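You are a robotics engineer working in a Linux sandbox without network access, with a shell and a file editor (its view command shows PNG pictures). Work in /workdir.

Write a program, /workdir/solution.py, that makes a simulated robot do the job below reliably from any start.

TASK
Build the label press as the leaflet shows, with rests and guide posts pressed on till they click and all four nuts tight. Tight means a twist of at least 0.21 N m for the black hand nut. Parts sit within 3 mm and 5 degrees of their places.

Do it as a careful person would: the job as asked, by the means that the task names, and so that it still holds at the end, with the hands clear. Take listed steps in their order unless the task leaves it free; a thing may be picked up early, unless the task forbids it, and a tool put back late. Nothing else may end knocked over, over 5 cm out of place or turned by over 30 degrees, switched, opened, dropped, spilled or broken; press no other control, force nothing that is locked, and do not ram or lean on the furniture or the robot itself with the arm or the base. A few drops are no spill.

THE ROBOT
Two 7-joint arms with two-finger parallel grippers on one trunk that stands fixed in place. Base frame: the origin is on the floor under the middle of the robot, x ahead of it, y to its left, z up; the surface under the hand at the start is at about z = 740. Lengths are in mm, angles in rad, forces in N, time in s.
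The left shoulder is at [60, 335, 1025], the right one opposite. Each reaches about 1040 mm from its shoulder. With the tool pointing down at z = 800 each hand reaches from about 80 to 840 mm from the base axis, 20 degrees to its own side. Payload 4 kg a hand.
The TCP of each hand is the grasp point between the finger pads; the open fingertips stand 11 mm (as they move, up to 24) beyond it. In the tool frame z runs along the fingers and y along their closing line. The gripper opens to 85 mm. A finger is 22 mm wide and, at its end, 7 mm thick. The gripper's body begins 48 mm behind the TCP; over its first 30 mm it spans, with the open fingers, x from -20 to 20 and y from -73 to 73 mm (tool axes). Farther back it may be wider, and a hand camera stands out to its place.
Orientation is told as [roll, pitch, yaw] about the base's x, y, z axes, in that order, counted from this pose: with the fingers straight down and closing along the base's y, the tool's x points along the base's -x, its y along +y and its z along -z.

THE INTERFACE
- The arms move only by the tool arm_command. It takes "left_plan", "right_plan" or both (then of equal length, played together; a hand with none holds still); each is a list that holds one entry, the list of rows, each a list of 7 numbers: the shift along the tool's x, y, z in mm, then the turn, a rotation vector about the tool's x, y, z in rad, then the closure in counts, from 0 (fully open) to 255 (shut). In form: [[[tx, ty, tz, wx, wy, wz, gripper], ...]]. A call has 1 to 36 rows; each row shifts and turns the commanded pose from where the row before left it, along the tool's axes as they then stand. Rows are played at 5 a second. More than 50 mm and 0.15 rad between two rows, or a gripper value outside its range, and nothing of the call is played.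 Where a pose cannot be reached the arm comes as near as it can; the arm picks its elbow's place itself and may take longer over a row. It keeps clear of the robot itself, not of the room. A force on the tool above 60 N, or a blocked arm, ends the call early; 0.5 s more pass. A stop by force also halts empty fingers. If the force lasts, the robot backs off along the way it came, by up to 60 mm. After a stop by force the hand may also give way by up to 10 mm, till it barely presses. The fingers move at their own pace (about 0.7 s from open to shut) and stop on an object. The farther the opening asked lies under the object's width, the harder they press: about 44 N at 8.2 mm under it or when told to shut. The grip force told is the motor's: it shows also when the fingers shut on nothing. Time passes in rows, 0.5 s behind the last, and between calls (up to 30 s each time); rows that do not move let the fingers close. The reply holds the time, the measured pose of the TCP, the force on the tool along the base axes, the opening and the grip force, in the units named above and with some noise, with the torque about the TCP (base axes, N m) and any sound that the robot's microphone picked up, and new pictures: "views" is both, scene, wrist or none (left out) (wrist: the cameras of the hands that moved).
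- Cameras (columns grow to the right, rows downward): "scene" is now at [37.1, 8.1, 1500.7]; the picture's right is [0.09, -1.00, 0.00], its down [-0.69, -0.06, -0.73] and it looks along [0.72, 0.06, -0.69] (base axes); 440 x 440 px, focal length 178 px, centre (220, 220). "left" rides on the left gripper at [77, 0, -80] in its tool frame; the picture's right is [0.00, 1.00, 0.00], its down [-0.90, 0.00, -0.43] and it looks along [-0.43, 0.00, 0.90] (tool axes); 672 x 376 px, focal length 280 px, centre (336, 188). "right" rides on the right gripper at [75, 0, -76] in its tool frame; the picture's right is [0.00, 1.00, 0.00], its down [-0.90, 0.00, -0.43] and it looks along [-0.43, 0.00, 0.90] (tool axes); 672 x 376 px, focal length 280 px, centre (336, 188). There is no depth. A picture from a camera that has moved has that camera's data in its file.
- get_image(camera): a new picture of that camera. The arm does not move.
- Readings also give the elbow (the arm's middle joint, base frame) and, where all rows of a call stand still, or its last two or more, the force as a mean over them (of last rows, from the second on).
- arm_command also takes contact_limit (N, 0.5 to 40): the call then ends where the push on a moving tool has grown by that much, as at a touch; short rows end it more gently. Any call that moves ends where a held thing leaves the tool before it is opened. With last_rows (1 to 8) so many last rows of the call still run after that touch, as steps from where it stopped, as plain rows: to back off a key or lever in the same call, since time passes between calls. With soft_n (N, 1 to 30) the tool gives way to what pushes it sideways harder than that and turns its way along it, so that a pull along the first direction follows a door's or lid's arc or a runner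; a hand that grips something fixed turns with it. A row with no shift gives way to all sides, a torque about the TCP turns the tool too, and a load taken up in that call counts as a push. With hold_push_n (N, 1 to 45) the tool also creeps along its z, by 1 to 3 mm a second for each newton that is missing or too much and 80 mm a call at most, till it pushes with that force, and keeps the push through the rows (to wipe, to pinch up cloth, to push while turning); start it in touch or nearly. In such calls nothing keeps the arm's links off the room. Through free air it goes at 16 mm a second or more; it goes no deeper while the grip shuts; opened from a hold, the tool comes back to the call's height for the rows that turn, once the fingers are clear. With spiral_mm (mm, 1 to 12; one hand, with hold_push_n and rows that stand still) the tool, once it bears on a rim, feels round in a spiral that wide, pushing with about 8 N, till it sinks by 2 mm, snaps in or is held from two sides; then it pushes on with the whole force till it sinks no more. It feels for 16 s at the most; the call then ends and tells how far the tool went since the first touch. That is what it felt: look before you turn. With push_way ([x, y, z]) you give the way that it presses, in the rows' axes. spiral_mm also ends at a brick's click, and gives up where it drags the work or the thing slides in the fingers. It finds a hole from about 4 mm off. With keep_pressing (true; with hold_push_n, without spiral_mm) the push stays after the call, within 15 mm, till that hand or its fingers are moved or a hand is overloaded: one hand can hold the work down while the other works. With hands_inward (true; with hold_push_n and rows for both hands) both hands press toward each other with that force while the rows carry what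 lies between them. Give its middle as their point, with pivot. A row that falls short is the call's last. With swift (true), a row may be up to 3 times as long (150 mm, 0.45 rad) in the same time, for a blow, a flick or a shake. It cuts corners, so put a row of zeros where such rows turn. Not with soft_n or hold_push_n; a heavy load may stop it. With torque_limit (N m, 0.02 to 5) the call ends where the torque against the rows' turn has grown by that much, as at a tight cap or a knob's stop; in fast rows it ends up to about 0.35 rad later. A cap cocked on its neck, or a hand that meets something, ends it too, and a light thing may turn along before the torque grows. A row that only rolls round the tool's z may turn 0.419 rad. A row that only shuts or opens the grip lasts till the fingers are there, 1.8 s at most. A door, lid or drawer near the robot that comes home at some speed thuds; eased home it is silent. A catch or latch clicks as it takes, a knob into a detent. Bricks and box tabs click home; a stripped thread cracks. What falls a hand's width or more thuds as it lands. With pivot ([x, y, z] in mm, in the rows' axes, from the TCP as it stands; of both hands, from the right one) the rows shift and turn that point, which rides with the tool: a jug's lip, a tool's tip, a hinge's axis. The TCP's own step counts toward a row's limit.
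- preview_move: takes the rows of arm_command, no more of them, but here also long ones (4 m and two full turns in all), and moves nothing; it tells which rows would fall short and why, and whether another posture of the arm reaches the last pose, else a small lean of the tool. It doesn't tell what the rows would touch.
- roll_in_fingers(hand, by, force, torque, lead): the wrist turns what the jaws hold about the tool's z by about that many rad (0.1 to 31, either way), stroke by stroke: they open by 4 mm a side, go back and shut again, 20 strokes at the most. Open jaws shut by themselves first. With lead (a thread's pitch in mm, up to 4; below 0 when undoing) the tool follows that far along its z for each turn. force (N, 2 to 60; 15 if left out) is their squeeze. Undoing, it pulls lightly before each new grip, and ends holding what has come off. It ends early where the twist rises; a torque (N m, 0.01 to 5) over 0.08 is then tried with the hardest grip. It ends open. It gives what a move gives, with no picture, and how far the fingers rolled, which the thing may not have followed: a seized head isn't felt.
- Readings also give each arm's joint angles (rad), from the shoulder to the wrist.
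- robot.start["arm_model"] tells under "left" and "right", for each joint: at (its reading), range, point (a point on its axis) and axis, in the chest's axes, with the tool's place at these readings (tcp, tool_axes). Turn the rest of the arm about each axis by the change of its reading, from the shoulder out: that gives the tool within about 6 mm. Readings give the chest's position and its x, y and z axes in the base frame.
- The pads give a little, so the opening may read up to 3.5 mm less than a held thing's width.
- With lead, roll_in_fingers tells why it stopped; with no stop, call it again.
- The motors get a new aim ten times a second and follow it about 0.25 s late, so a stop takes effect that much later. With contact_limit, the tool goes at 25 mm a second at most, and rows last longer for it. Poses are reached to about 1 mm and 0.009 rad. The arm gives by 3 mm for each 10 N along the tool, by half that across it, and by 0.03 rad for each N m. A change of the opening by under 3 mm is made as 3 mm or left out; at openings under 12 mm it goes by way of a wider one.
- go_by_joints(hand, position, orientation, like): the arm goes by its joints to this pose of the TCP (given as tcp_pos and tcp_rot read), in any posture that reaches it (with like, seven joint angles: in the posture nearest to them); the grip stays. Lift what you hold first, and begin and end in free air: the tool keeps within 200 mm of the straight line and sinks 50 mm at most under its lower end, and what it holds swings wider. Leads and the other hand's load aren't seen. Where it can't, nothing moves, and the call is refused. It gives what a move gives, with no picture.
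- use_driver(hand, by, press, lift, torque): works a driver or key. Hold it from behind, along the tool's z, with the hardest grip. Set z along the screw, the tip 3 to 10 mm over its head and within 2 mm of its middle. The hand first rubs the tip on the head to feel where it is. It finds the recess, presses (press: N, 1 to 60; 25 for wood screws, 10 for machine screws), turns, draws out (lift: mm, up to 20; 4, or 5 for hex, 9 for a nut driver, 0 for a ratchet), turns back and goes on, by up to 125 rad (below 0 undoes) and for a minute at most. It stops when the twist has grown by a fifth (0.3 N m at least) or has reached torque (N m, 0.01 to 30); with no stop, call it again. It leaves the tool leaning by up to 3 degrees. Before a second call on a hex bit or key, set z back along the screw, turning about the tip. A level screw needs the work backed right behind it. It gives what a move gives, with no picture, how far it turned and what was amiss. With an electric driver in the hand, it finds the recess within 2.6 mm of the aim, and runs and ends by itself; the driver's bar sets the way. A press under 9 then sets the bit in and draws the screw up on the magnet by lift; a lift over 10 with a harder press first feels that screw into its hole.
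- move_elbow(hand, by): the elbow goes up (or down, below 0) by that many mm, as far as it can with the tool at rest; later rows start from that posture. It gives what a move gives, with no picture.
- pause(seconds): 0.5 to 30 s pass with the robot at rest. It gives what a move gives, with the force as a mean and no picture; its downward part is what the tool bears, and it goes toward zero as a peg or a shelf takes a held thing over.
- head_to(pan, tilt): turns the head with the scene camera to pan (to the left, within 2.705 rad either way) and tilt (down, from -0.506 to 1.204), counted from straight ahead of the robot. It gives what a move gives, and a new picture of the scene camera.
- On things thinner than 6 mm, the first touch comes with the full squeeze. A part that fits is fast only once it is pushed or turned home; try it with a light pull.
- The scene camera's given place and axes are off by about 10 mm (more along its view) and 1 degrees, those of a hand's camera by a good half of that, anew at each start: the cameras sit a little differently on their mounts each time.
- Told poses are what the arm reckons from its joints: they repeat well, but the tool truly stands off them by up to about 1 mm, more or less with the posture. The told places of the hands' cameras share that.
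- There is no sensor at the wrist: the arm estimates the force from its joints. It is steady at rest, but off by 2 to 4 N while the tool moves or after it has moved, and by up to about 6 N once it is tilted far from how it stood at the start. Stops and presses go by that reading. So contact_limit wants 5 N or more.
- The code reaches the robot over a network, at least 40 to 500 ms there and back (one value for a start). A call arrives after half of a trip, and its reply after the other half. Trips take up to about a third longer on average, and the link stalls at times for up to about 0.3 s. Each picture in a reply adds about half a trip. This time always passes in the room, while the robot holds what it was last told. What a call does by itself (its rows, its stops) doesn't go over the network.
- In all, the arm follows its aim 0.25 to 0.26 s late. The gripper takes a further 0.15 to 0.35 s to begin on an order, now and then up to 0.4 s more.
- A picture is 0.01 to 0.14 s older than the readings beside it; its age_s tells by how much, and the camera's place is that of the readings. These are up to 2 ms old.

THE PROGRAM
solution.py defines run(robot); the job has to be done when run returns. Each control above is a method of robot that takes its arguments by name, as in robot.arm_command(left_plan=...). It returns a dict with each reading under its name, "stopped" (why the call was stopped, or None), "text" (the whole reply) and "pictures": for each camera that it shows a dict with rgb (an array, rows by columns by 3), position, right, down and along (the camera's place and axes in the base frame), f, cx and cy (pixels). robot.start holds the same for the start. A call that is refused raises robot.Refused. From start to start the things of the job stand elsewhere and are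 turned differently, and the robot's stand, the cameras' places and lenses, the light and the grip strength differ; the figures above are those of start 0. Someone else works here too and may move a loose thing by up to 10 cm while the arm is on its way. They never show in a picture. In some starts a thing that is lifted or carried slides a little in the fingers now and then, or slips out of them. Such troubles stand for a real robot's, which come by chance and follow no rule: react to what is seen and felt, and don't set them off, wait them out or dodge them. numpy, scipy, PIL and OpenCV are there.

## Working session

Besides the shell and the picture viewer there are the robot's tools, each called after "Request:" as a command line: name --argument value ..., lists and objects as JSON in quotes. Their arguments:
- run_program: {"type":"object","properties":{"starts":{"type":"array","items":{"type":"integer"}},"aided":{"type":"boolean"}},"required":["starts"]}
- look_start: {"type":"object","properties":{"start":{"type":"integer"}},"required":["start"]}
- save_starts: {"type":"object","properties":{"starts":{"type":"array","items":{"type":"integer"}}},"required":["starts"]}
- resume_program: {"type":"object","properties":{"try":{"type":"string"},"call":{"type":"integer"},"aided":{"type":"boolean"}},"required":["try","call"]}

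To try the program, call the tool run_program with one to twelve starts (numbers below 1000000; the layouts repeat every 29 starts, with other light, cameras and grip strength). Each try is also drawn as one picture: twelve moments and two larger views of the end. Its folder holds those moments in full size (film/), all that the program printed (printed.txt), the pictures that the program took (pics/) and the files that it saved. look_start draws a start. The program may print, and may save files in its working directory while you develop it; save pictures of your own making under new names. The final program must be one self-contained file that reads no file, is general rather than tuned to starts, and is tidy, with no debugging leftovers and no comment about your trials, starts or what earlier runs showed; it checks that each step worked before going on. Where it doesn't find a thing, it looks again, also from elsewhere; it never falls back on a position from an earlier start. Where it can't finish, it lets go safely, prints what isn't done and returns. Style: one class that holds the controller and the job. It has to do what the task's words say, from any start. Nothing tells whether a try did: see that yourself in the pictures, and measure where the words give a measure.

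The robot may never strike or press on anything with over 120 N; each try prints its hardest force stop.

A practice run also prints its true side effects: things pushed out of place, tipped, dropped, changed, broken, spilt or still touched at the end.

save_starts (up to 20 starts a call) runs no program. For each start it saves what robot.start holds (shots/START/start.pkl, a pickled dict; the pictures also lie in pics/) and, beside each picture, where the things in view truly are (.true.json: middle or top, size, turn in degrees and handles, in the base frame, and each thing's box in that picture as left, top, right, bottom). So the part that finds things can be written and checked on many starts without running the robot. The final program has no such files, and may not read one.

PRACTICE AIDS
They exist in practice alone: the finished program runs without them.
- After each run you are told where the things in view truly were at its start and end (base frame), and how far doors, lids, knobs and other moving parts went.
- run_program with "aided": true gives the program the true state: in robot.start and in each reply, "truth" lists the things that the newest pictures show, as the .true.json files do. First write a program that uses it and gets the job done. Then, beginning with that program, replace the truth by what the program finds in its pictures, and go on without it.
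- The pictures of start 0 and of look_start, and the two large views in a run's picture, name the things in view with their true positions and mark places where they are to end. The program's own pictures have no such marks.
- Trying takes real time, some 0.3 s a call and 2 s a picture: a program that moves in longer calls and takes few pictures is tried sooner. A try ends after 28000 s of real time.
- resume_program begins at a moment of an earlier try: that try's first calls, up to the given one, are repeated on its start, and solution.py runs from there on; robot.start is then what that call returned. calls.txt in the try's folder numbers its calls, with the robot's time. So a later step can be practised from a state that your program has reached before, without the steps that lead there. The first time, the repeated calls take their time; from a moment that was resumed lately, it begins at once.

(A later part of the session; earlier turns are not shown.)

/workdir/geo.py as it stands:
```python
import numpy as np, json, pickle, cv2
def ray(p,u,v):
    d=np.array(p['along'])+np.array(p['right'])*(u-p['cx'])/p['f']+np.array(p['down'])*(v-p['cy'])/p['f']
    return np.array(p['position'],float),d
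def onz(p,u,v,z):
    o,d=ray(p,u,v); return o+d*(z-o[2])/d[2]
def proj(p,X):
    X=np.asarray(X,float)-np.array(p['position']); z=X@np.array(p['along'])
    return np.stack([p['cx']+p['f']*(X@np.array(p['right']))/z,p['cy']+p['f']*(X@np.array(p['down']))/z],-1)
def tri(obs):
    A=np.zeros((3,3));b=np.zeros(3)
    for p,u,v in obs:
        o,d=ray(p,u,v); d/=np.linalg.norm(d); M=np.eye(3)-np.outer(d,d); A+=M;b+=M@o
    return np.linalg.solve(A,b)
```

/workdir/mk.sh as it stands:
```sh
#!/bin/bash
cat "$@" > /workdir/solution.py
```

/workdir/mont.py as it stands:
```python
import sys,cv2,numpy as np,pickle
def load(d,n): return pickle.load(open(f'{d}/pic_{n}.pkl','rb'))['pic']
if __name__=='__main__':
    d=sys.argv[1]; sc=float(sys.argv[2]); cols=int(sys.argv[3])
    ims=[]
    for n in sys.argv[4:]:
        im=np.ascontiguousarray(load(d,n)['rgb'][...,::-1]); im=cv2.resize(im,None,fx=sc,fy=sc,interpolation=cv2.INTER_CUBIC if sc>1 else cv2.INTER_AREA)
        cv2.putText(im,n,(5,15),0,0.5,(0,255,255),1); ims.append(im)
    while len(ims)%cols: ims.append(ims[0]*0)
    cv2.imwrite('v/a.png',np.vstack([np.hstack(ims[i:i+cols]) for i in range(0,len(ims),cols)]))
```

View /workdir/v/a.png

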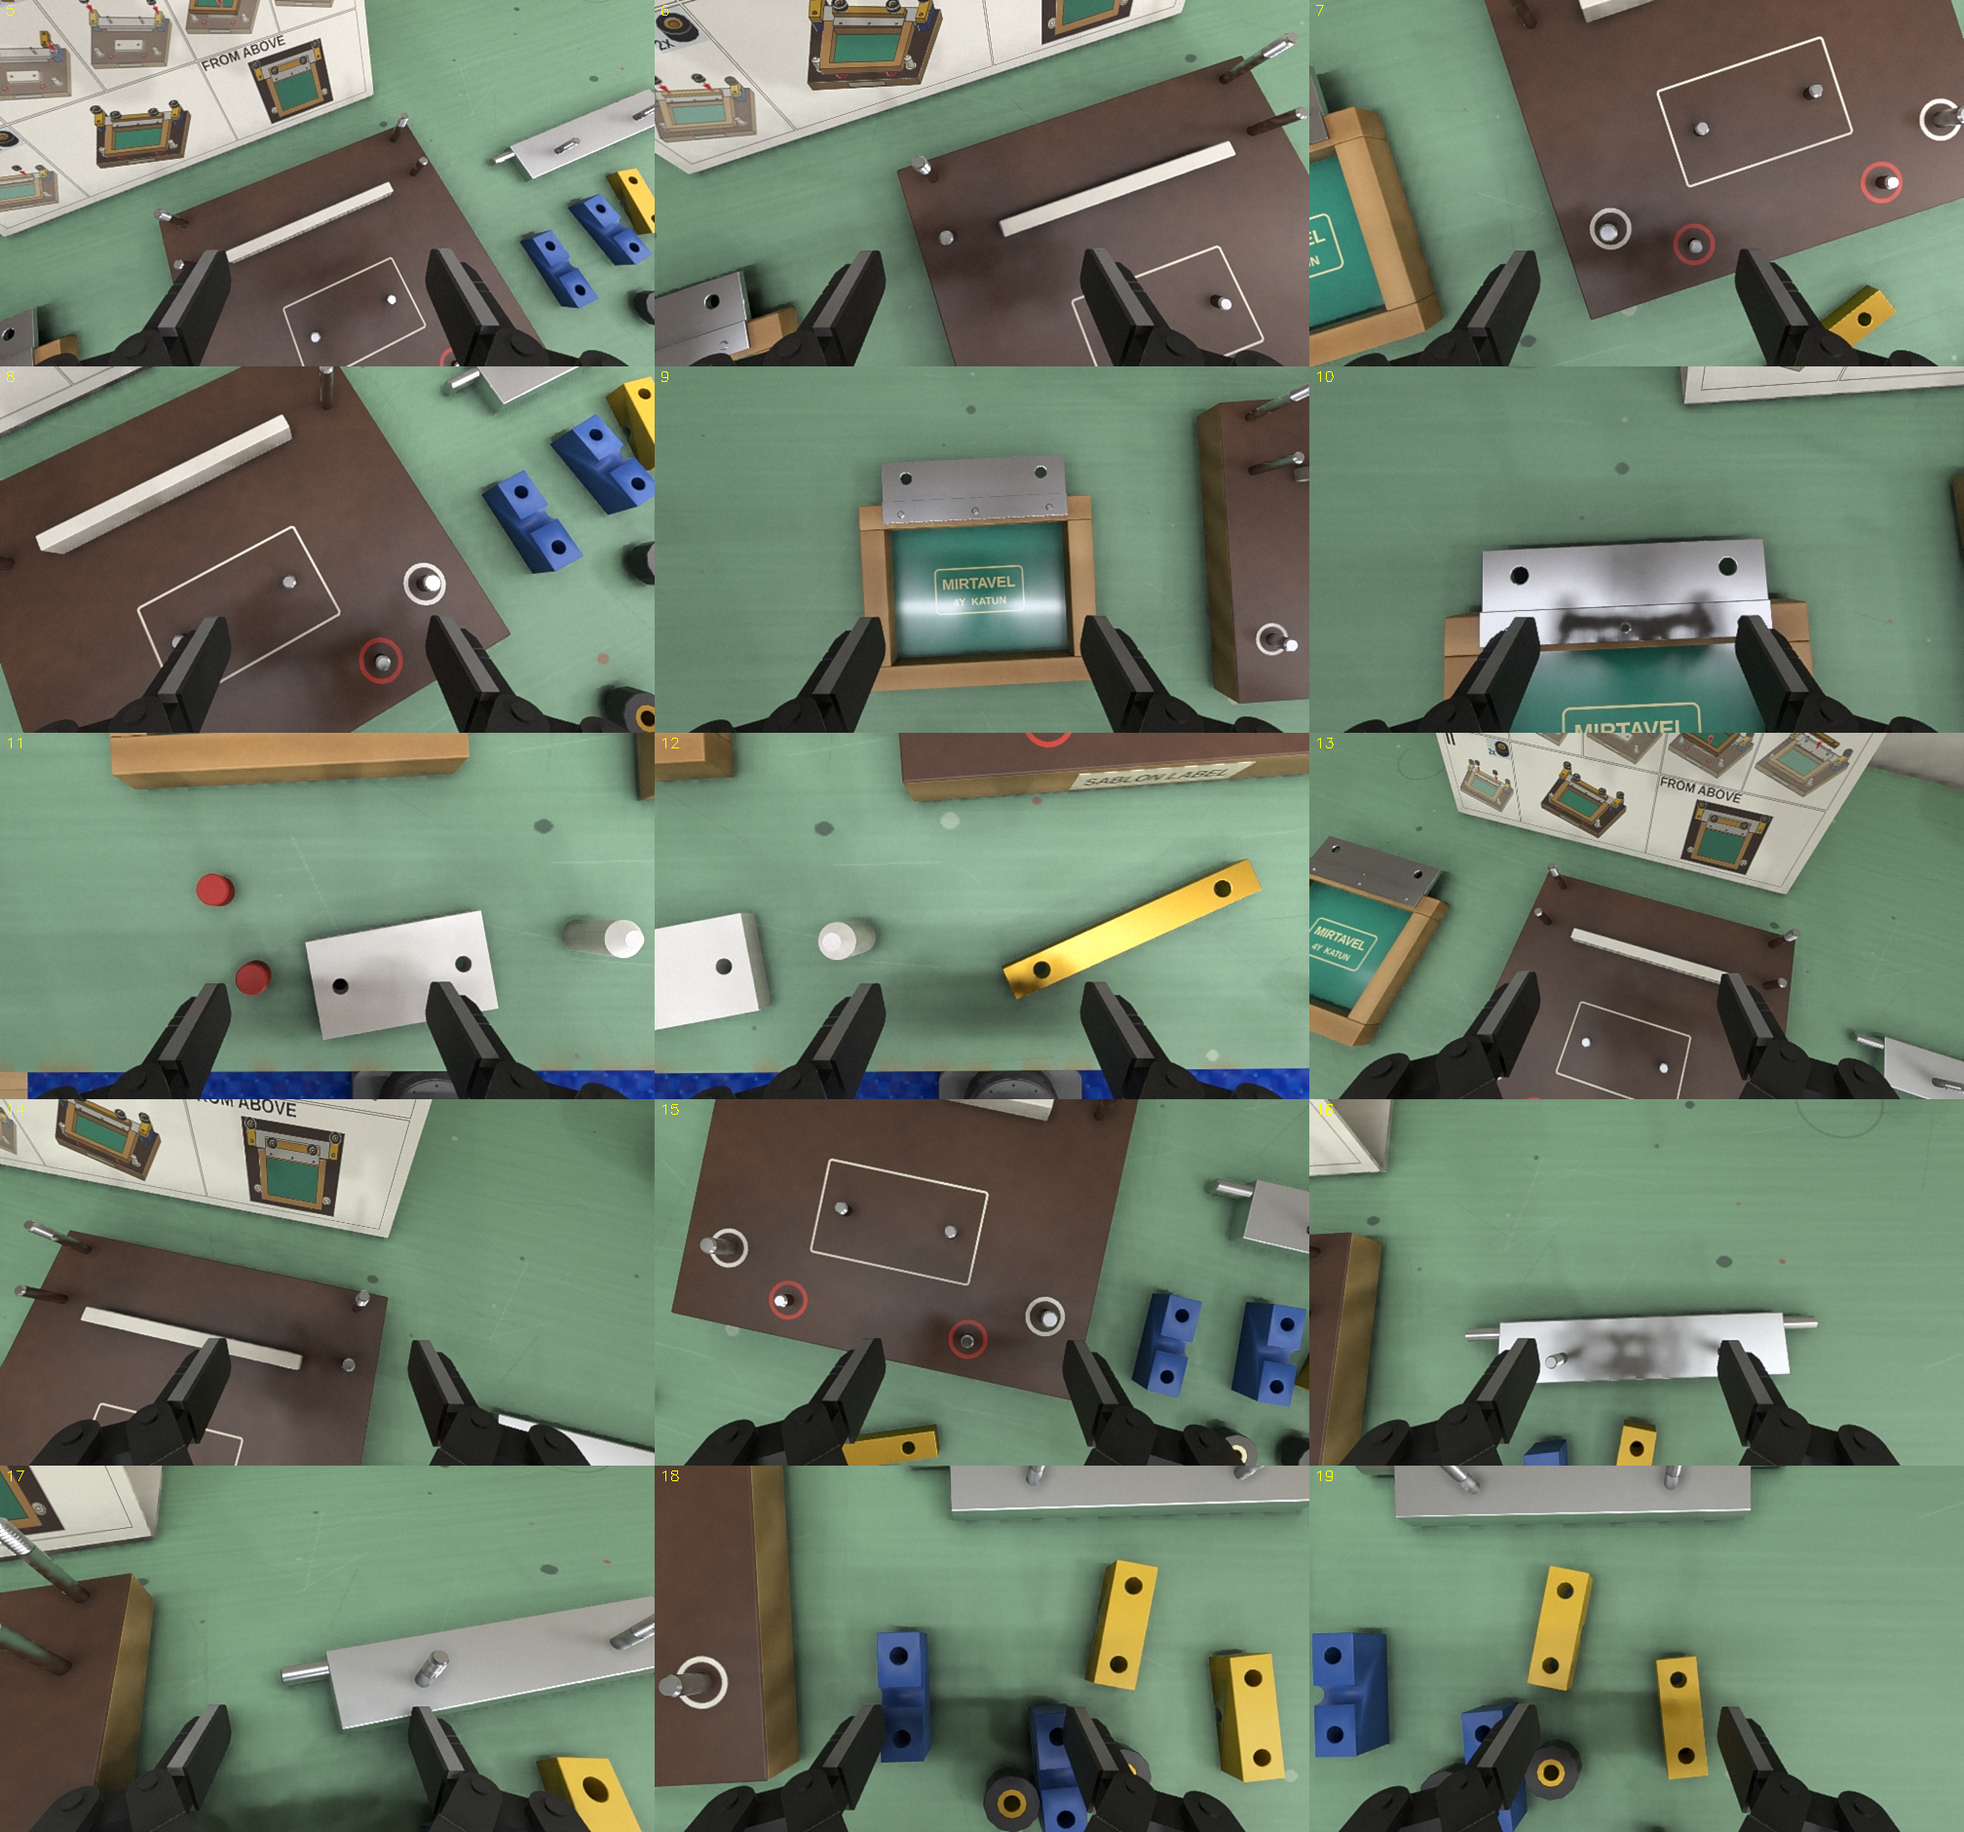

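```bash
cd /workdir; cat > m1.py <<'E'
from geo import *
from mont import load
from scipy.spatial.transform import Rotation as Rot
from scipy.optimize import least_squares
np.set_printoptions(precision=2,suppress=True)
k=2016/1988
def px(n,u,v):
    i=n-5; return load('runs/005_start0',n),u*k-672*(i%3),v*k-376*(i//3)
def flp(n,i,u,v):
    return load('runs/004_start0',n),671-(u-672*(i%2)),375-(v-376*(i//2))
F={
'rectBR':[px(5,397,261),px(6,1234,249),px(7,1844,38),px(8,297,533),flp(8,0,455,160),flp(9,1,1117,143),flp(11,3,1263,556)],
'rectBL':[px(5,287,313),px(6,1085,304),px(7,1677,94),px(8,139,617),flp(8,0,372,164),flp(9,1,1020,147),flp(11,3,1167,560)],
'rectFR':[px(5,431,329),px(6,1279,343),px(7,1875,133),px(8,344,620),flp(8,0,466,204),flp(9,1,1127,193),flp(11,3,1294,611)],
'rectFL':[px(7,1710,189),flp(8,0,375,209),flp(9,1,1024,198),flp(11,3,1187,619)],
'redL':[px(7,1714,247),flp(8,0,376,238),flp(9,1,1020,233),flp(11,3,1192,657),flp(13,5,960,864)],
'redR':[px(7,1904,184),px(8,385,668),flp(8,0,481,232),flp(9,1,1143,224),flp(13,5,1083,858)],
'whL':[px(7,1630,231),flp(8,0,334,220),flp(9,1,972,211),flp(11,3,1133,633),px(9,1287,646)],
'whR':[px(7,1963,120),px(8,429,591),flp(8,0,512,209),flp(9,1,1180,197)],
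'cFL':[px(7,1611,322),flp(8,0,310,265),flp(9,1,942,263),flp(11,3,1114,694),px(12,913,789)],
'cBL':[px(5,161,225),px(6,907,173),flp(8,0,306,98),flp(9,1,948,74),flp(11,3,1069,478)],
'cBR':[px(5,412,128),px(6,1256,57)],
'ledgeBL':[px(6,1012,225),px(8,37,544),flp(11,3,1129,507)],
'ledgeFL':[px(6,1017,239),px(8,43,558),flp(11,3,1131,514)],
'ledgeBR':[px(6,1246,143),px(8,288,420),px(5,394,184)],
'ledgeFR':[px(6,1251,155),px(8,295,431),px(5,398,192)],
'platL':[px(5,319,341),px(7,1723,130),flp(8,0,391,183),flp(11,3,1196,585)],
'platR':[px(5,397,303),px(6,1241,307),px(7,1839,91),px(8,293,589),flp(11,3,1267,580)],
'restL':[px(7,1717,249),flp(8,0,377,237),flp(11,3,1195,657),flp(13,5,961,861)],
'postL':[px(7,1628,235),flp(8,0,335,217),flp(11,3,1139,631),px(9,1307,653)],
'postR':[px(8,438,590),flp(8,0,519,206),flp(9,1,1189,193)],
'studFL':[px(5,181,268),px(6,958,240),px(9,1314,463),flp(11,3,1105,496)],
'studFR':[px(5,429,163),px(6,1317,115),flp(11,3,1313,486)],
'studBL':[px(5,162,215),px(6,930,163),flp(11,3,1101,460)],
'studBR':[px(5,410,118),px(6,1308,39),flp(11,3,1304,449)],
}
def corr(p,x):
    R=np.array([p['right'],p['down'],p['along']]).T
    R2=R@Rot.from_rotvec(x[3:6]).as_matrix()
    return dict(p,position=np.array(p['position'])+R@x[:3],right=R2[:,0],down=R2[:,1],along=R2[:,2])
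def res(x):
    r=[]
    for n,o in F.items():
        oo=[(corr(p,x),u,v) for p,u,v in o]; X=tri(oo)
        for p,u,v in oo: r+=list(proj(p,X)-[u,v])
    return np.r_[r,x[:3]/10]
s=least_squares(res,np.zeros(6),loss='soft_l1'); print(s.x[:3],np.degrees(s.x[3:]),np.std(s.fun))
c=np.array([798,-9,740.]); Rb=Rot.from_euler('z',3,degrees=True).as_matrix()
for n,o in F.items():
    X=tri([(corr(p,s.x),u,v) for p,u,v in o]); print(n,Rb.T@(X-c))
np.save('cal0L.npy',s.x)
E
python3 m1.py
```

```text
[ 0.99 -5.   -0.88] [ 0.1  -0.26  0.37] 0.7751451638294118
rectBR [  0.87 -53.04  23.4 ]
rectBL [ 0.36 53.23 25.55]
rectFR [-59.4  -52.58  23.42]
rectFL [-60.82  54.66  27.02]
redL [-94.94  60.45  24.71]
redR [-94.09 -59.84  24.09]
whL [-70.15 106.28  23.31]
whR [ -68.55 -105.09   23.5 ]
cFL [-119.38  134.74   23.19]
cBL [118.25 136.24  24.15]
cBR [ 119.47 -133.96   19.87]
ledgeBL [62.28 81.53 36.92]
ledgeFL [53.21 81.47 36.5 ]
ledgeBR [ 63.46 -79.73  36.89]
ledgeFR [ 55.23 -80.03  35.95]
platL [-29.64  35.33  29.73]
platR [-29.23 -34.76  30.69]
restL [-94.88  59.48  28.66]
postL [-70.81 105.51  35.8 ]
postR [ -69.52 -106.26   35.6 ]
studFL [ 63.92 113.47  54.36]
studFR [  65.38 -111.31   53.34]
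studBL [106.96 113.05  64.37]
studBR [ 107.24 -111.89   65.93]
```

```bash
cd /workdir; cat > lib1.py <<'E'
import numpy as np, cv2, pickle
from scipy.spatial.transform import Rotation as Rot
np.set_printoptions(precision=2,suppress=True)
R0=np.diag([-1.,1.,-1.])
d=np.radians
def rot_of(rpy): return Rot.from_euler('xyz',rpy).as_matrix()@R0
def rpy_of(R): return Rot.from_matrix(R@R0).as_euler('xyz')
def ori(az,tilt,spin=0.0):
    return Rot.from_euler('z',az).as_matrix()@Rot.from_euler('y',-tilt).as_matrix()@np.diag([1.,-1.,-1.])@Rot.from_euler('z',spin).as_matrix()
class Arm:
    def __init__(s,robot):
        s.r=robot; s.last=robot.start; s.grip={'left':0,'right':0}; s.n=0
        s.cp={h:s.pose(h) for h in s.grip}
    def pose(s,h):
        return np.array(s.last[h+'_tcp_pos'],float), rot_of(s.last[h+'_tcp_rot'])
    def rows(s,h,wps,step=45,turn=0.14):
        p,R=s.cp[h]; out=[]
        for q,Q in wps:
            q=np.array(q,float)
            w=Rot.from_matrix(R.T@Q).as_rotvec()
            n=int(max(1,np.ceil(np.linalg.norm(q-p)/step),np.ceil(np.linalg.norm(w)/turn)))
            dd=(q-p)/n
            for i in range(n):
                out.append([*(R.T@dd),*(w/n),s.grip[h]]); R=R@Rot.from_rotvec(w/n).as_matrix()
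            p=q
        s.cp[h]=(p,R)
        return [[float(v) for v in r] for r in out]
    def cmd(s,h,rows,**k):
        s.last=s.r.arm_command(**{h+'_plan':[rows]},**k); return s.last
    def report(s,h,tag=''):
        q,Q=s.pose(h); p,R=s.cp[h]; r=s.last
        extra=[l for l in r['text'].split('\n') if not l.startswith(('left_','right_','chest','head','time_s','left joints','right joints'))]
        print(tag,r['time_s'],h,np.round(p,1),'err',np.round(q-p,1),np.round(1000*Rot.from_matrix(Q@R.T).as_rotvec()),'F',r[h+'_force'],r[h+'_torque'],'op',r[h+'_opening'],r[h+'_gripper_force'],extra)
    def move(s,h,p,R=None,step=45,quiet=False,**k):
        rows=s.rows(h,[(p,s.cp[h][1] if R is None else R)],step)
        while len(rows)>36:
            s.cmd(h,rows[:36]); rows=rows[36:]
        r=s.cmd(h,rows,**k)
        if not quiet: s.report(h,'move')
        if r['stopped']: s.cp[h]=s.pose(h)
        return r
    def by(s,h,v,**k): return s.move(h,s.cp[h][0]+np.array(v,float),**k)
    def jaw(s,h,g):
        s.grip[h]=g; s.cmd(h,[[0,0,0,0,0,0,g]]); s.report(h,f'jaw {g}')
    def pic(s,cam,name=None):
        r=s.r.get_image(camera=cam); p=r['pictures'][cam]
        s.n+=1
        pickle.dump(dict(pic=p,last={k:v for k,v in r.items() if k!='pictures'}),open(f'pic_{name or s.n}.pkl','wb'))
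        return p
def flip(a,h,p):
    sg=-1 if h=='left' else 1
    wp=[(p,R0@Rot.from_euler('z',sg*t).as_matrix()) for t in (0,1.5,np.pi)]
    rows=a.rows(h,wp)
    while rows:
        a.cmd(h,rows[:36]); rows=rows[36:]
def cam_at(a,h,c,R,name=None):
    p=np.array(c,float)-R@np.array([77,0,-80.])
    a.move(h,p,R); return a.pic(h,name)
E
cat > e3.py <<'E'
def run(robot):
    a=Arm(robot)
    flip(a,'right',(450,-400,1000))
    flip(a,'left',(450,300,1000))
    h='left'
    R=ori(d(3),d(25))
    a.move(h,(740,-12,850),R)
    for v in [(0,0,0),(0,0,0),(0.5,0,0),(0.5,0,0),(0,0.5,0),(0,0.5,0),(0,0,-0.5),(0,0,-0.5),(-1,-1,1),(0,0,0),(0,0,-10),(0,0,-10),(0,0,0)]:
        a.by(h,v)
    for g in (50,100,150,200,255):
        a.jaw(h,g); a.pic(h)
    a.move(h,(740,-12,800))
    a.by(h,(0,0,-20),step=1,contact_limit=5)
    a.by(h,(0,0,0))
    a.by(h,(0,0,0))
    a.by(h,(0,0,1))
    a.by(h,(0,0,1))
    a.by(h,(0,0,1))
    a.by(h,(0,0,20))
    a.jaw(h,0)
    a.move(h,(772,-10.5,800)); a.pic(h)
    a.move(h,(772,-10.5,783),step=2,contact_limit=5); a.pic(h)
    a.jaw(h,255); a.pic(h)
    for i in range(6):
        a.by(h,(-4,0,0),step=2)
    a.pic(h)
    a.by(h,(-32,0,0),step=4); a.pic(h)
    a.jaw(h,0)
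    a.by(h,(0,0,100)); a.pic(h)
E
./mk.sh lib1.py e3.py
```

```text
(no output)
```

Request:
run_program --starts '[0]'

```text
start 0: the program ran to its end; ended at 70 s after 53 calls; force stops 0; side effects: none; picture: runs/006_start0/film.png
truly, at the start (base frame, mm): press board middle [798.0, -9.0, 776.0], turned -87.0 degrees; white platen middle [570.0, 260.0, 745.0], turned -80.0 degrees; hinge bar middle [847.0, -337.0, 759.0], turned -88.0 degrees; printing screen middle [776.0, 325.0, 750.0], turned -88.0 degrees; brass strip middle [595.0, -4.0, 745.0], turned -66.0 degrees; blue bearing block middle [738.0, -208.0, 750.0], turned -88.0 degrees; yellow bearing top middle [764.0, -330.0, 747.0], turned -100.0 degrees; blue bearing block middle [751.0, -278.0, 750.0], turned -84.0 degrees; yellow bearing top middle [715.0, -399.0, 747.0], turned -83.0 degrees; red rubber rest middle [568.0, 344.0, 746.0], turned -73.0 degrees; red rubber rest middle [618.0, 365.0, 746.0], turned -102.0 degrees; white guide post middle [591.0, 153.0, 755.0], turned -108.0 degrees; white guide post middle [552.0, -130.0, 755.0], turned -68.0 degrees; black hand nut middle [606.0, -203.0, 748.0], turned -77.0 degrees; black hand nut middle [677.0, -271.0, 748.0], turned -92.0 degrees; black hand nut middle [685.0, -327.0, 748.0], turned -108.0 degrees
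truly, at the end (base frame, mm): press board middle [777.0, -8.0, 776.0], turned -86.0 degrees; white platen middle [570.0, 260.0, 745.0], turned -80.0 degrees; hinge bar middle [847.0, -337.0, 759.0], turned -88.0 degrees; printing screen middle [776.0, 325.0, 750.0], turned -88.0 degrees; brass strip middle [595.0, -4.0, 745.0], turned -66.0 degrees; blue bearing block middle [738.0, -208.0, 750.0], turned -88.0 degrees; yellow bearing top middle [764.0, -330.0, 747.0], turned -100.0 degrees; blue bearing block middle [751.0, -278.0, 750.0], turned -84.0 degrees; yellow bearing top middle [715.0, -399.0, 747.0], turned -83.0 degrees; white guide post middle [552.0, -130.0, 755.0], turned -68.0 degrees; black hand nut middle [606.0, -203.0, 748.0], turned -77.0 degrees; black hand nut middle [677.0, -271.0, 748.0], turned -92.0 degrees; black hand nut middle [631.0, -387.0, 748.0], turned -63.0 degrees; leaflet middle [1066.0, 89.0, 873.0], turned -86.0 degrees
.3] err [ 0.1 -0.1  0. ] [0. 0. 0.] F [1.1, -1.6, 0.0] [0.06, 0.14, 0.24] op 0.0 31.9 []
move 43.5 left [739.9 -11.7 792.3] err [ 0.2 -0.1  0. ] [0. 0. 0.] F [1.1, -1.5, -0.2] [0.05, 0.12, 0.24] op 0.0 31.8 []
move 44.5 left [739.9 -11.7 793.3] err [ 0.2 -0.2  0.1] [0. 0. 0.] F [1.0, -1.4, -0.5] [0.03, 0.04, 0.19] op 0.0 32.6 []
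move 45.5 left [739.9 -11.7 794.3] err [ 0.3 -0.3  0.4] [0. 0. 0.] F [1.5, -1.9, -0.3] [0.04, 0.19, 0.2] op 0.0 32.2 []
move 46.5 left [739.9 -11.7 795.3] err [ 0.2 -0.2 -0.1] [0. 0. 0.] F [1.6, -1.9, -0.5] [0.06, 0.18, 0.21] op 0.0 32.3 []
move 47.4 left [739.9 -11.7 815.3] err [-0.5  0.3 -0.3] [-0.  2. -0.] F [1.5, -1.4, -0.8] [0.15, 0.24, 0.27] op 0.0 32.1 []
jaw 0 49.4 left [739.9 -11.7 815.3] err [0.2 0.2 0.4] [0. 0. 0.] F [1.2, -1.2, -0.4] [0.07, 0.19, 0.21] op 85.1 0.0 []
move 50.5 left [772.  -10.5 800. ] err [ 0.   0.1 -0.5] [1. 1. 1.] F [2.0, -2.1, 0.3] [0.14, 0.44, 0.14] op 85.1 0.1 []
move 53.4 left [772.  -10.5 783. ] err [ 0.7  0.4 -0.3] [0. 0. 0.] F [-0.5, -1.1, 0.0] [0.03, 0.0, 0.24] op 85.1 0.1 []
jaw 255 55.7 left [772.  -10.5 783. ] err [1.  0.7 0.6] [ 2.  2. -3.] F [-1.6, 1.8, 1.9] [0.07, 0.05, 0.25] op 78.0 43.6 []
move 57.2 left [768.  -10.5 783. ] err [3.8 0.6 0.6] [-2. -5. -1.] F [5.4, 0.5, 0.8] [-0.27, -0.31, -0.04] op 78.0 42.6 []
move 58.4 left [764.  -10.5 783. ] err [3.8 0.4 0.6] [-2. -4.  1.] F [5.2, -1.2, 0.5] [0.37, -0.07, -0.01] op 77.5 42.4 []
move 59.5 left [760.  -10.5 783. ] err [4.1 0.5 1. ] [-3. -9.  3.] F [7.8, -0.3, -0.7] [-0.24, -0.05, 0.07] op 77.5 41.6 []
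move 60.7 left [756.  -10.5 783. ] err [4.6 0.6 1.1] [-1. -9.  4.] F [8.9, -0.4, -0.7] [-0.19, 0.3, 0.28] op 77.5 41.3 []
move 61.9 left [752.  -10.5 783. ] err [4.8 0.5 1.6] [ -1. -11.   4.] F [9.1, -0.5, 0.1] [0.34, 0.19, 0.53] op 77.3 39.6 []
move 63.4 left [748.  -10.5 783. ] err [ 5.6 -1.6  9.4] [ -1. -12.   2.] F [0.4, -1.8, 2.8] [-0.05, 0.23, 0.14] op 0.0 31.9 ['stopped in row 2 (left hand): the held thing left the tool; the commanded pose is now the measured one']
move 65.6 left [721.6 -12.1 792.4] err [17.3  4.   0.2] [-0.  1.  0.] F [2.1, -1.1, 0.9] [0.15, 0.06, 0.24] op 0.0 33.9 ['stopped in row 4 (left hand): the held thing left the tool; the commanded pose is now the measured one']
jaw 0 68.3 left [738.9  -8.1 792.6] err [ 0.5  0.1 -0.2] [0. 0. 0.] F [0.7, -2.0, -1.3] [0.36, -0.02, 0.29] op 85.1 0.1 []
move 69.6 left [738.9  -8.1 892.6] err [ 0.5  0.1 -0.1] [-0.  2. -0.] F [0.9, -2.1, -0.6] [0.19, 0.13, 0.19] op 85.1 0.0 []
```

```bash
cd /workdir; head -24 runs/006_start0/printed.txt | cut -c1-260; python3 mont.py runs/006_start0 0.7 3 1 3 5 6 7 8 9 10 11
```

```text
move 15.2 left [740. -12. 850.] err [ 0.1 -0.3  0.6] [2. 0. 1.] F [0.5, 0.5, -1.6] [-0.27, 0.02, 0.12] op 85.1 0.1 []
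move 16.2 left [740. -12. 850.] err [-0.1  0.   0.3] [ 2. -2.  1.] F [0.7, -0.4, -1.2] [-0.05, -0.05, 0.16] op 85.1 0.0 []
move 17.1 left [740. -12. 850.] err [-0.1  0.   0.3] [ 2. -2.  1.] F [0.8, -0.3, -1.1] [-0.05, -0.02, 0.14] op 85.1 0.0 []
move 18.1 left [740.5 -12.  850. ] err [0.5 0.1 0.2] [ 2. -2.  1.] F [0.7, 0.1, -1.1] [-0.03, 0.04, 0.02] op 85.1 0.0 []
move 19.0 left [741. -12. 850.] err [-0.2  0.1 -0.1] [ 2. -2.  1.] F [0.7, 0.1, -1.0] [-0.02, 0.05, 0.02] op 85.1 0.1 []
move 19.9 left [741.  -11.5 850. ] err [-0.4  0.9 -0.1] [ 2. -2.  1.] F [0.7, -0.2, -1.0] [0.0, 0.08, 0.05] op 85.1 0.1 []
move 20.9 left [741. -11. 850.] err [-0.4  0.2  0.2] [ 2. -2.  1.] F [0.6, -0.2, -1.1] [0.0, 0.06, 0.06] op 85.1 0.1 []
move 21.8 left [741.  -11.  849.5] err [-0.4  0.3  0.6] [ 2. -2.  1.] F [0.7, -0.2, -1.1] [0.01, 0.07, 0.06] op 85.1 0.1 []
move 22.7 left [741. -11. 849.] err [ 0.9  0.1 -0.2] [ 2. -2.  1.] F [0.6, -0.1, -1.4] [-0.12, 0.11, 0.14] op 85.1 0.1 []
move 23.7 left [740. -12. 850.] err [0.2 0.1 0.1] [ 2. -2.  1.] F [1.5, 0.0, -1.1] [-0.05, 0.28, 0.08] op 85.1 0.0 []
move 24.7 left [740. -12. 850.] err [ 0.2  0.3 -0.3] [ 2. -2.  1.] F [1.4, 0.1, -1.0] [-0.06, 0.28, 0.08] op 85.1 0.1 []
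move 25.8 left [740. -12. 840.] err [ 0.   0.3 -0.1] [ 2. -2.  1.] F [1.4, -0.9, -1.1] [0.16, 0.18, 0.17] op 85.1 0.1 []
move 26.7 left [740. -12. 830.] err [ 0.4  0.4 -0.3] [ 2. -2.  3.] F [1.3, -1.1, -0.3] [0.0, 0.18, 0.28] op 85.1 0.0 []
move 27.6 left [740. -12. 830.] err [ 0.2  0.2 -0.3] [ 2. -2.  1.] F [1.2, -1.0, -0.3] [-0.03, 0.16, 0.28] op 85.1 0.1 []
jaw 50 29.2 left [740. -12. 830.] err [ 0.2  0.3 -0.3] [ 2. -2.  1.] F [1.2, -1.0, -0.4] [-0.01, 0.14, 0.28] op 68.3 0.2 []
jaw 100 30.9 left [740. -12. 830.] err [ 0.2  0.3 -0.3] [ 2. -2.  1.] F [1.3, -0.9, -0.3] [-0.03, 0.17, 0.28] op 52.4 0.1 []
jaw 150 32.9 left [740. -12. 830.] err [ 0.2  0.2 -0.3] [ 2. -2.  1.] F [1.3, -0.9, -0.2] [-0.02, 0.17, 0.28] op 35.2 0.1 []
jaw 200 34.9 left [740. -12. 830.] err [ 0.2  0.2 -0.3] [ 2. -2.  1.] F [1.3, -1.0, -0.3] [-0.01, 0.18, 0.29] op 18.4 0.0 []
jaw 255 36.8 left [740. -12. 830.] err [ 0.2  0.2 -0.3] [ 2. -2.  1.] F [1.3, -1.0, -0.2] [-0.02, 0.17, 0.29] op 0.0 31.5 []
move 38.2 left [740. -12. 800.] err [ 1.2 -0.4  2.8] [ 0. -6.  2.] F [1.1, -2.1, 1.6] [0.04, 0.32, 0.35] op 0.0 31.9 []
move 41.6 left [740. -12. 780.] err [-0.1  0.3 12.3] [ 2. -2.  1.] F [0.9, -1.4, 0.4] [0.05, 0.15, 0.25] op 0.0 32.1 ["stopped in row 13 (left hand): the force on the tool changed by as much as was asked; the commanded pose now lies on the row's line, as far a
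move 42.6 left [739.9 -11.7 792.3] err [ 0.1 -0.1  0. ] [0. 0. 0.] F [1.1, -1.6, 0.0] [0.06, 0.14, 0.24] op 0.0 31.9 []
move 43.5 left [739.9 -11.7 792.3] err [ 0.2 -0.1  0. ] [0. 0. 0.] F [1.1, -1.5, -0.2] [0.05, 0.12, 0.24] op 0.0 31.8 []
move 44.5 left [739.9 -11.7 793.3] err [ 0.2 -0.2  0.1] [0. 0. 0.] F [1.0, -1.4, -0.5] [0.03, 0.04, 0.19] op 0.0 32.6 []
```

View /workdir/v/a.png

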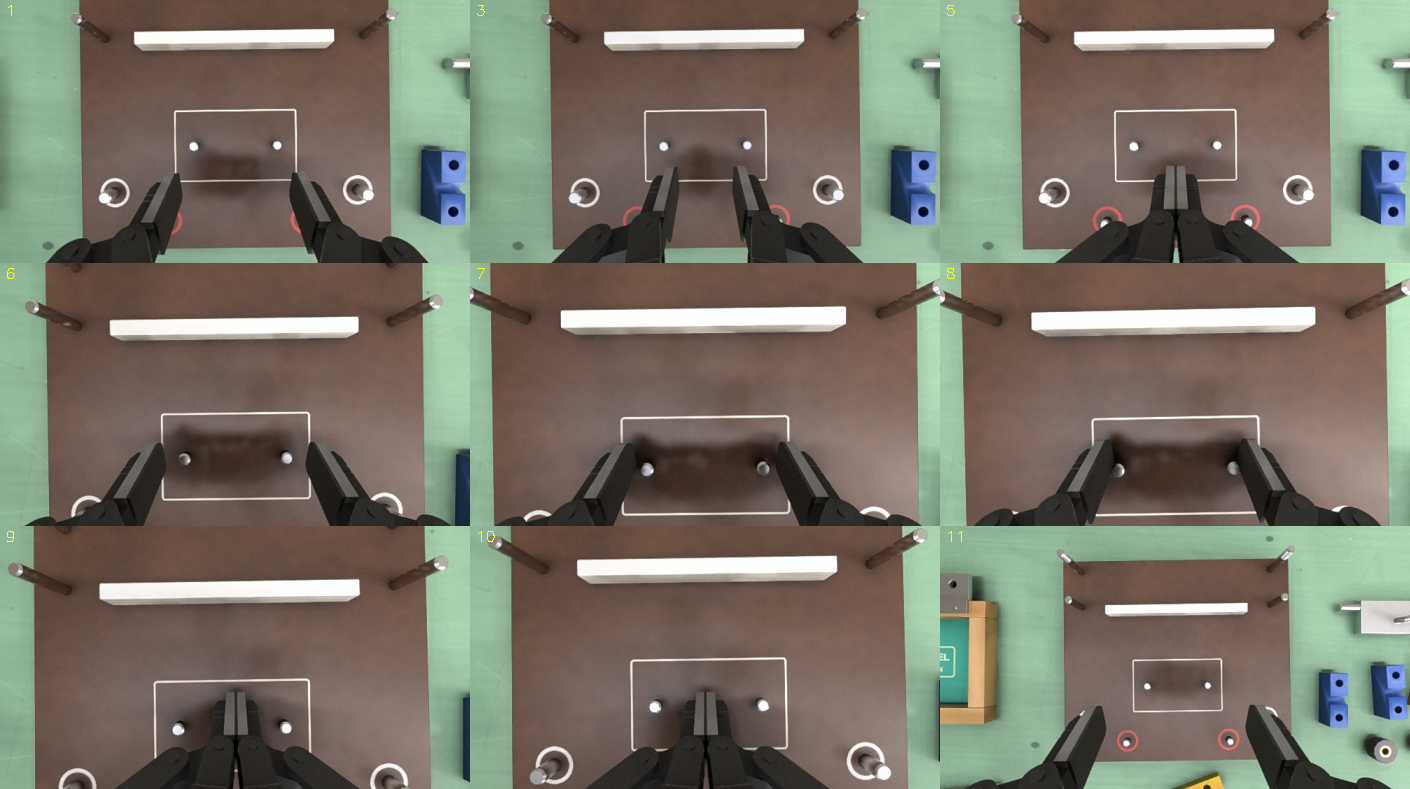

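```bash
cd /workdir; grep -o "stopped in row 13.*" runs/006_start0/printed.txt; python3 -c "
import cv2,numpy as np,pickle
ims=[]
for s in range(0,28):
    st=pickle.load(open(f'shots/{s}/start.pkl','rb'))
    im=cv2.rotate(np.ascontiguousarray(st['pictures']['left']['rgb'][...,::-1]),cv2.ROTATE_180)[:260]
    im=cv2.resize(im,None,fx=0.7,fy=0.7,interpolation=cv2.INTER_AREA); cv2.putText(im,str(s),(5,15),0,0.5,(0,255,255),1); ims.append(im)
cv2.imwrite('v/a.png',np.vstack([np.hstack(ims[i:i+4]) for i in range(0,28,4)]))
"
```

```text
stopped in row 13 (left hand): the force on the tool changed by as much as was asked; the commanded pose now lies on the row's line, as far along as the tool got"]
```

View /workdir/v/a.png

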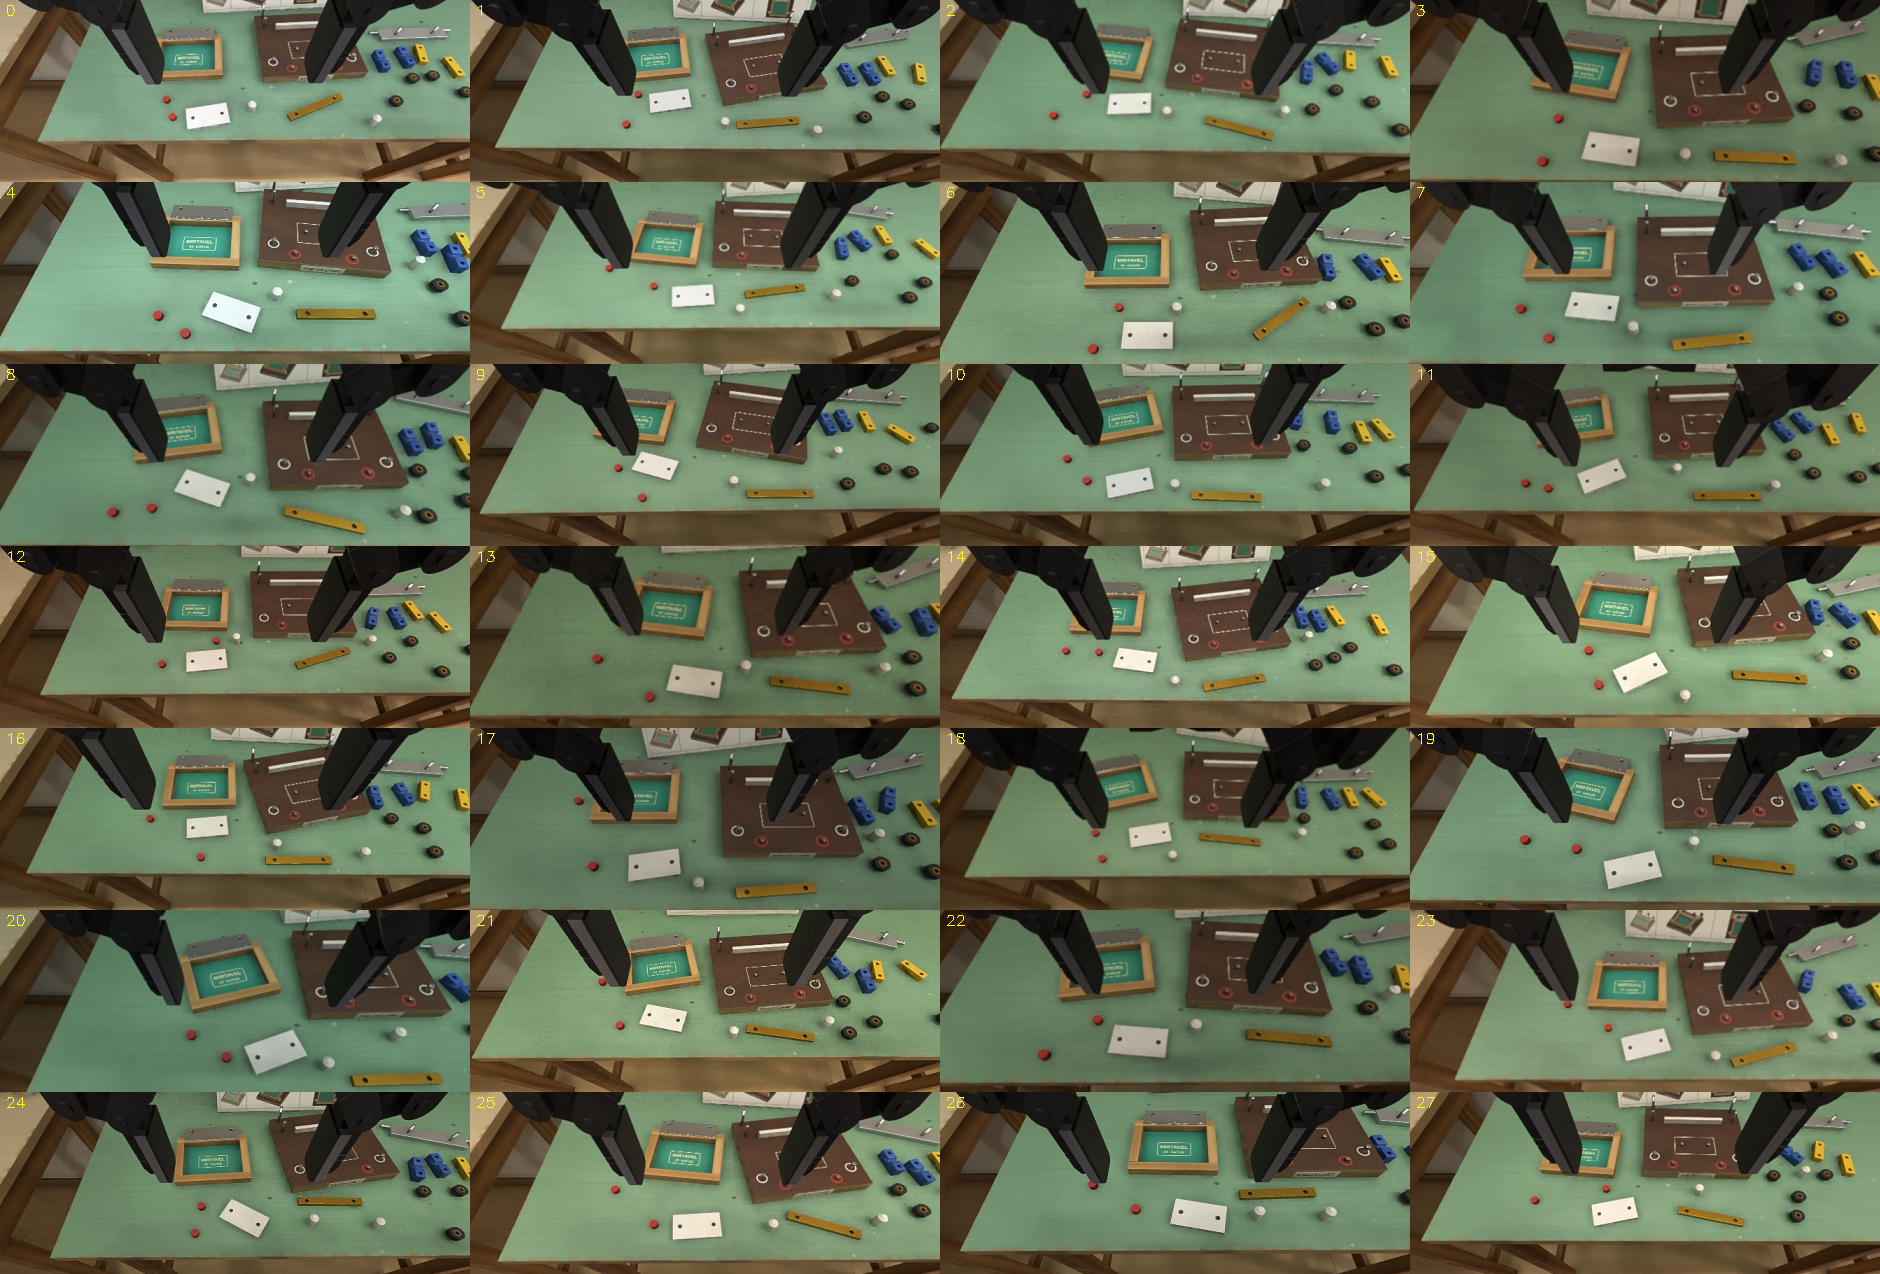

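```bash
cd /workdir; python3 -c "
import cv2,numpy as np
from mont import load
def crop(n,x,y,w=130,h=130,d='runs/005_start0'):
    im=load(d,n)['rgb'][y:y+h,x:x+w,::-1]; return cv2.resize(im,(390,390),interpolation=cv2.INTER_CUBIC)
r1=np.hstack([crop(19,0,165,140,140),crop(18,550,185,140,140)[:,:],crop(18,310,300,76,76),crop(12,140,160,110,110),crop(11,180,130,150,150)])
r2=np.hstack([crop(17,280,150,190,190),crop(17,0,40,140,140),crop(14,10,110,120,120),crop(15,20,110,130,130),crop(9,200,80,130,130)])
cv2.imwrite('v/a.png',np.vstack([r1,r2]))
"
```

```text
(no output)
```

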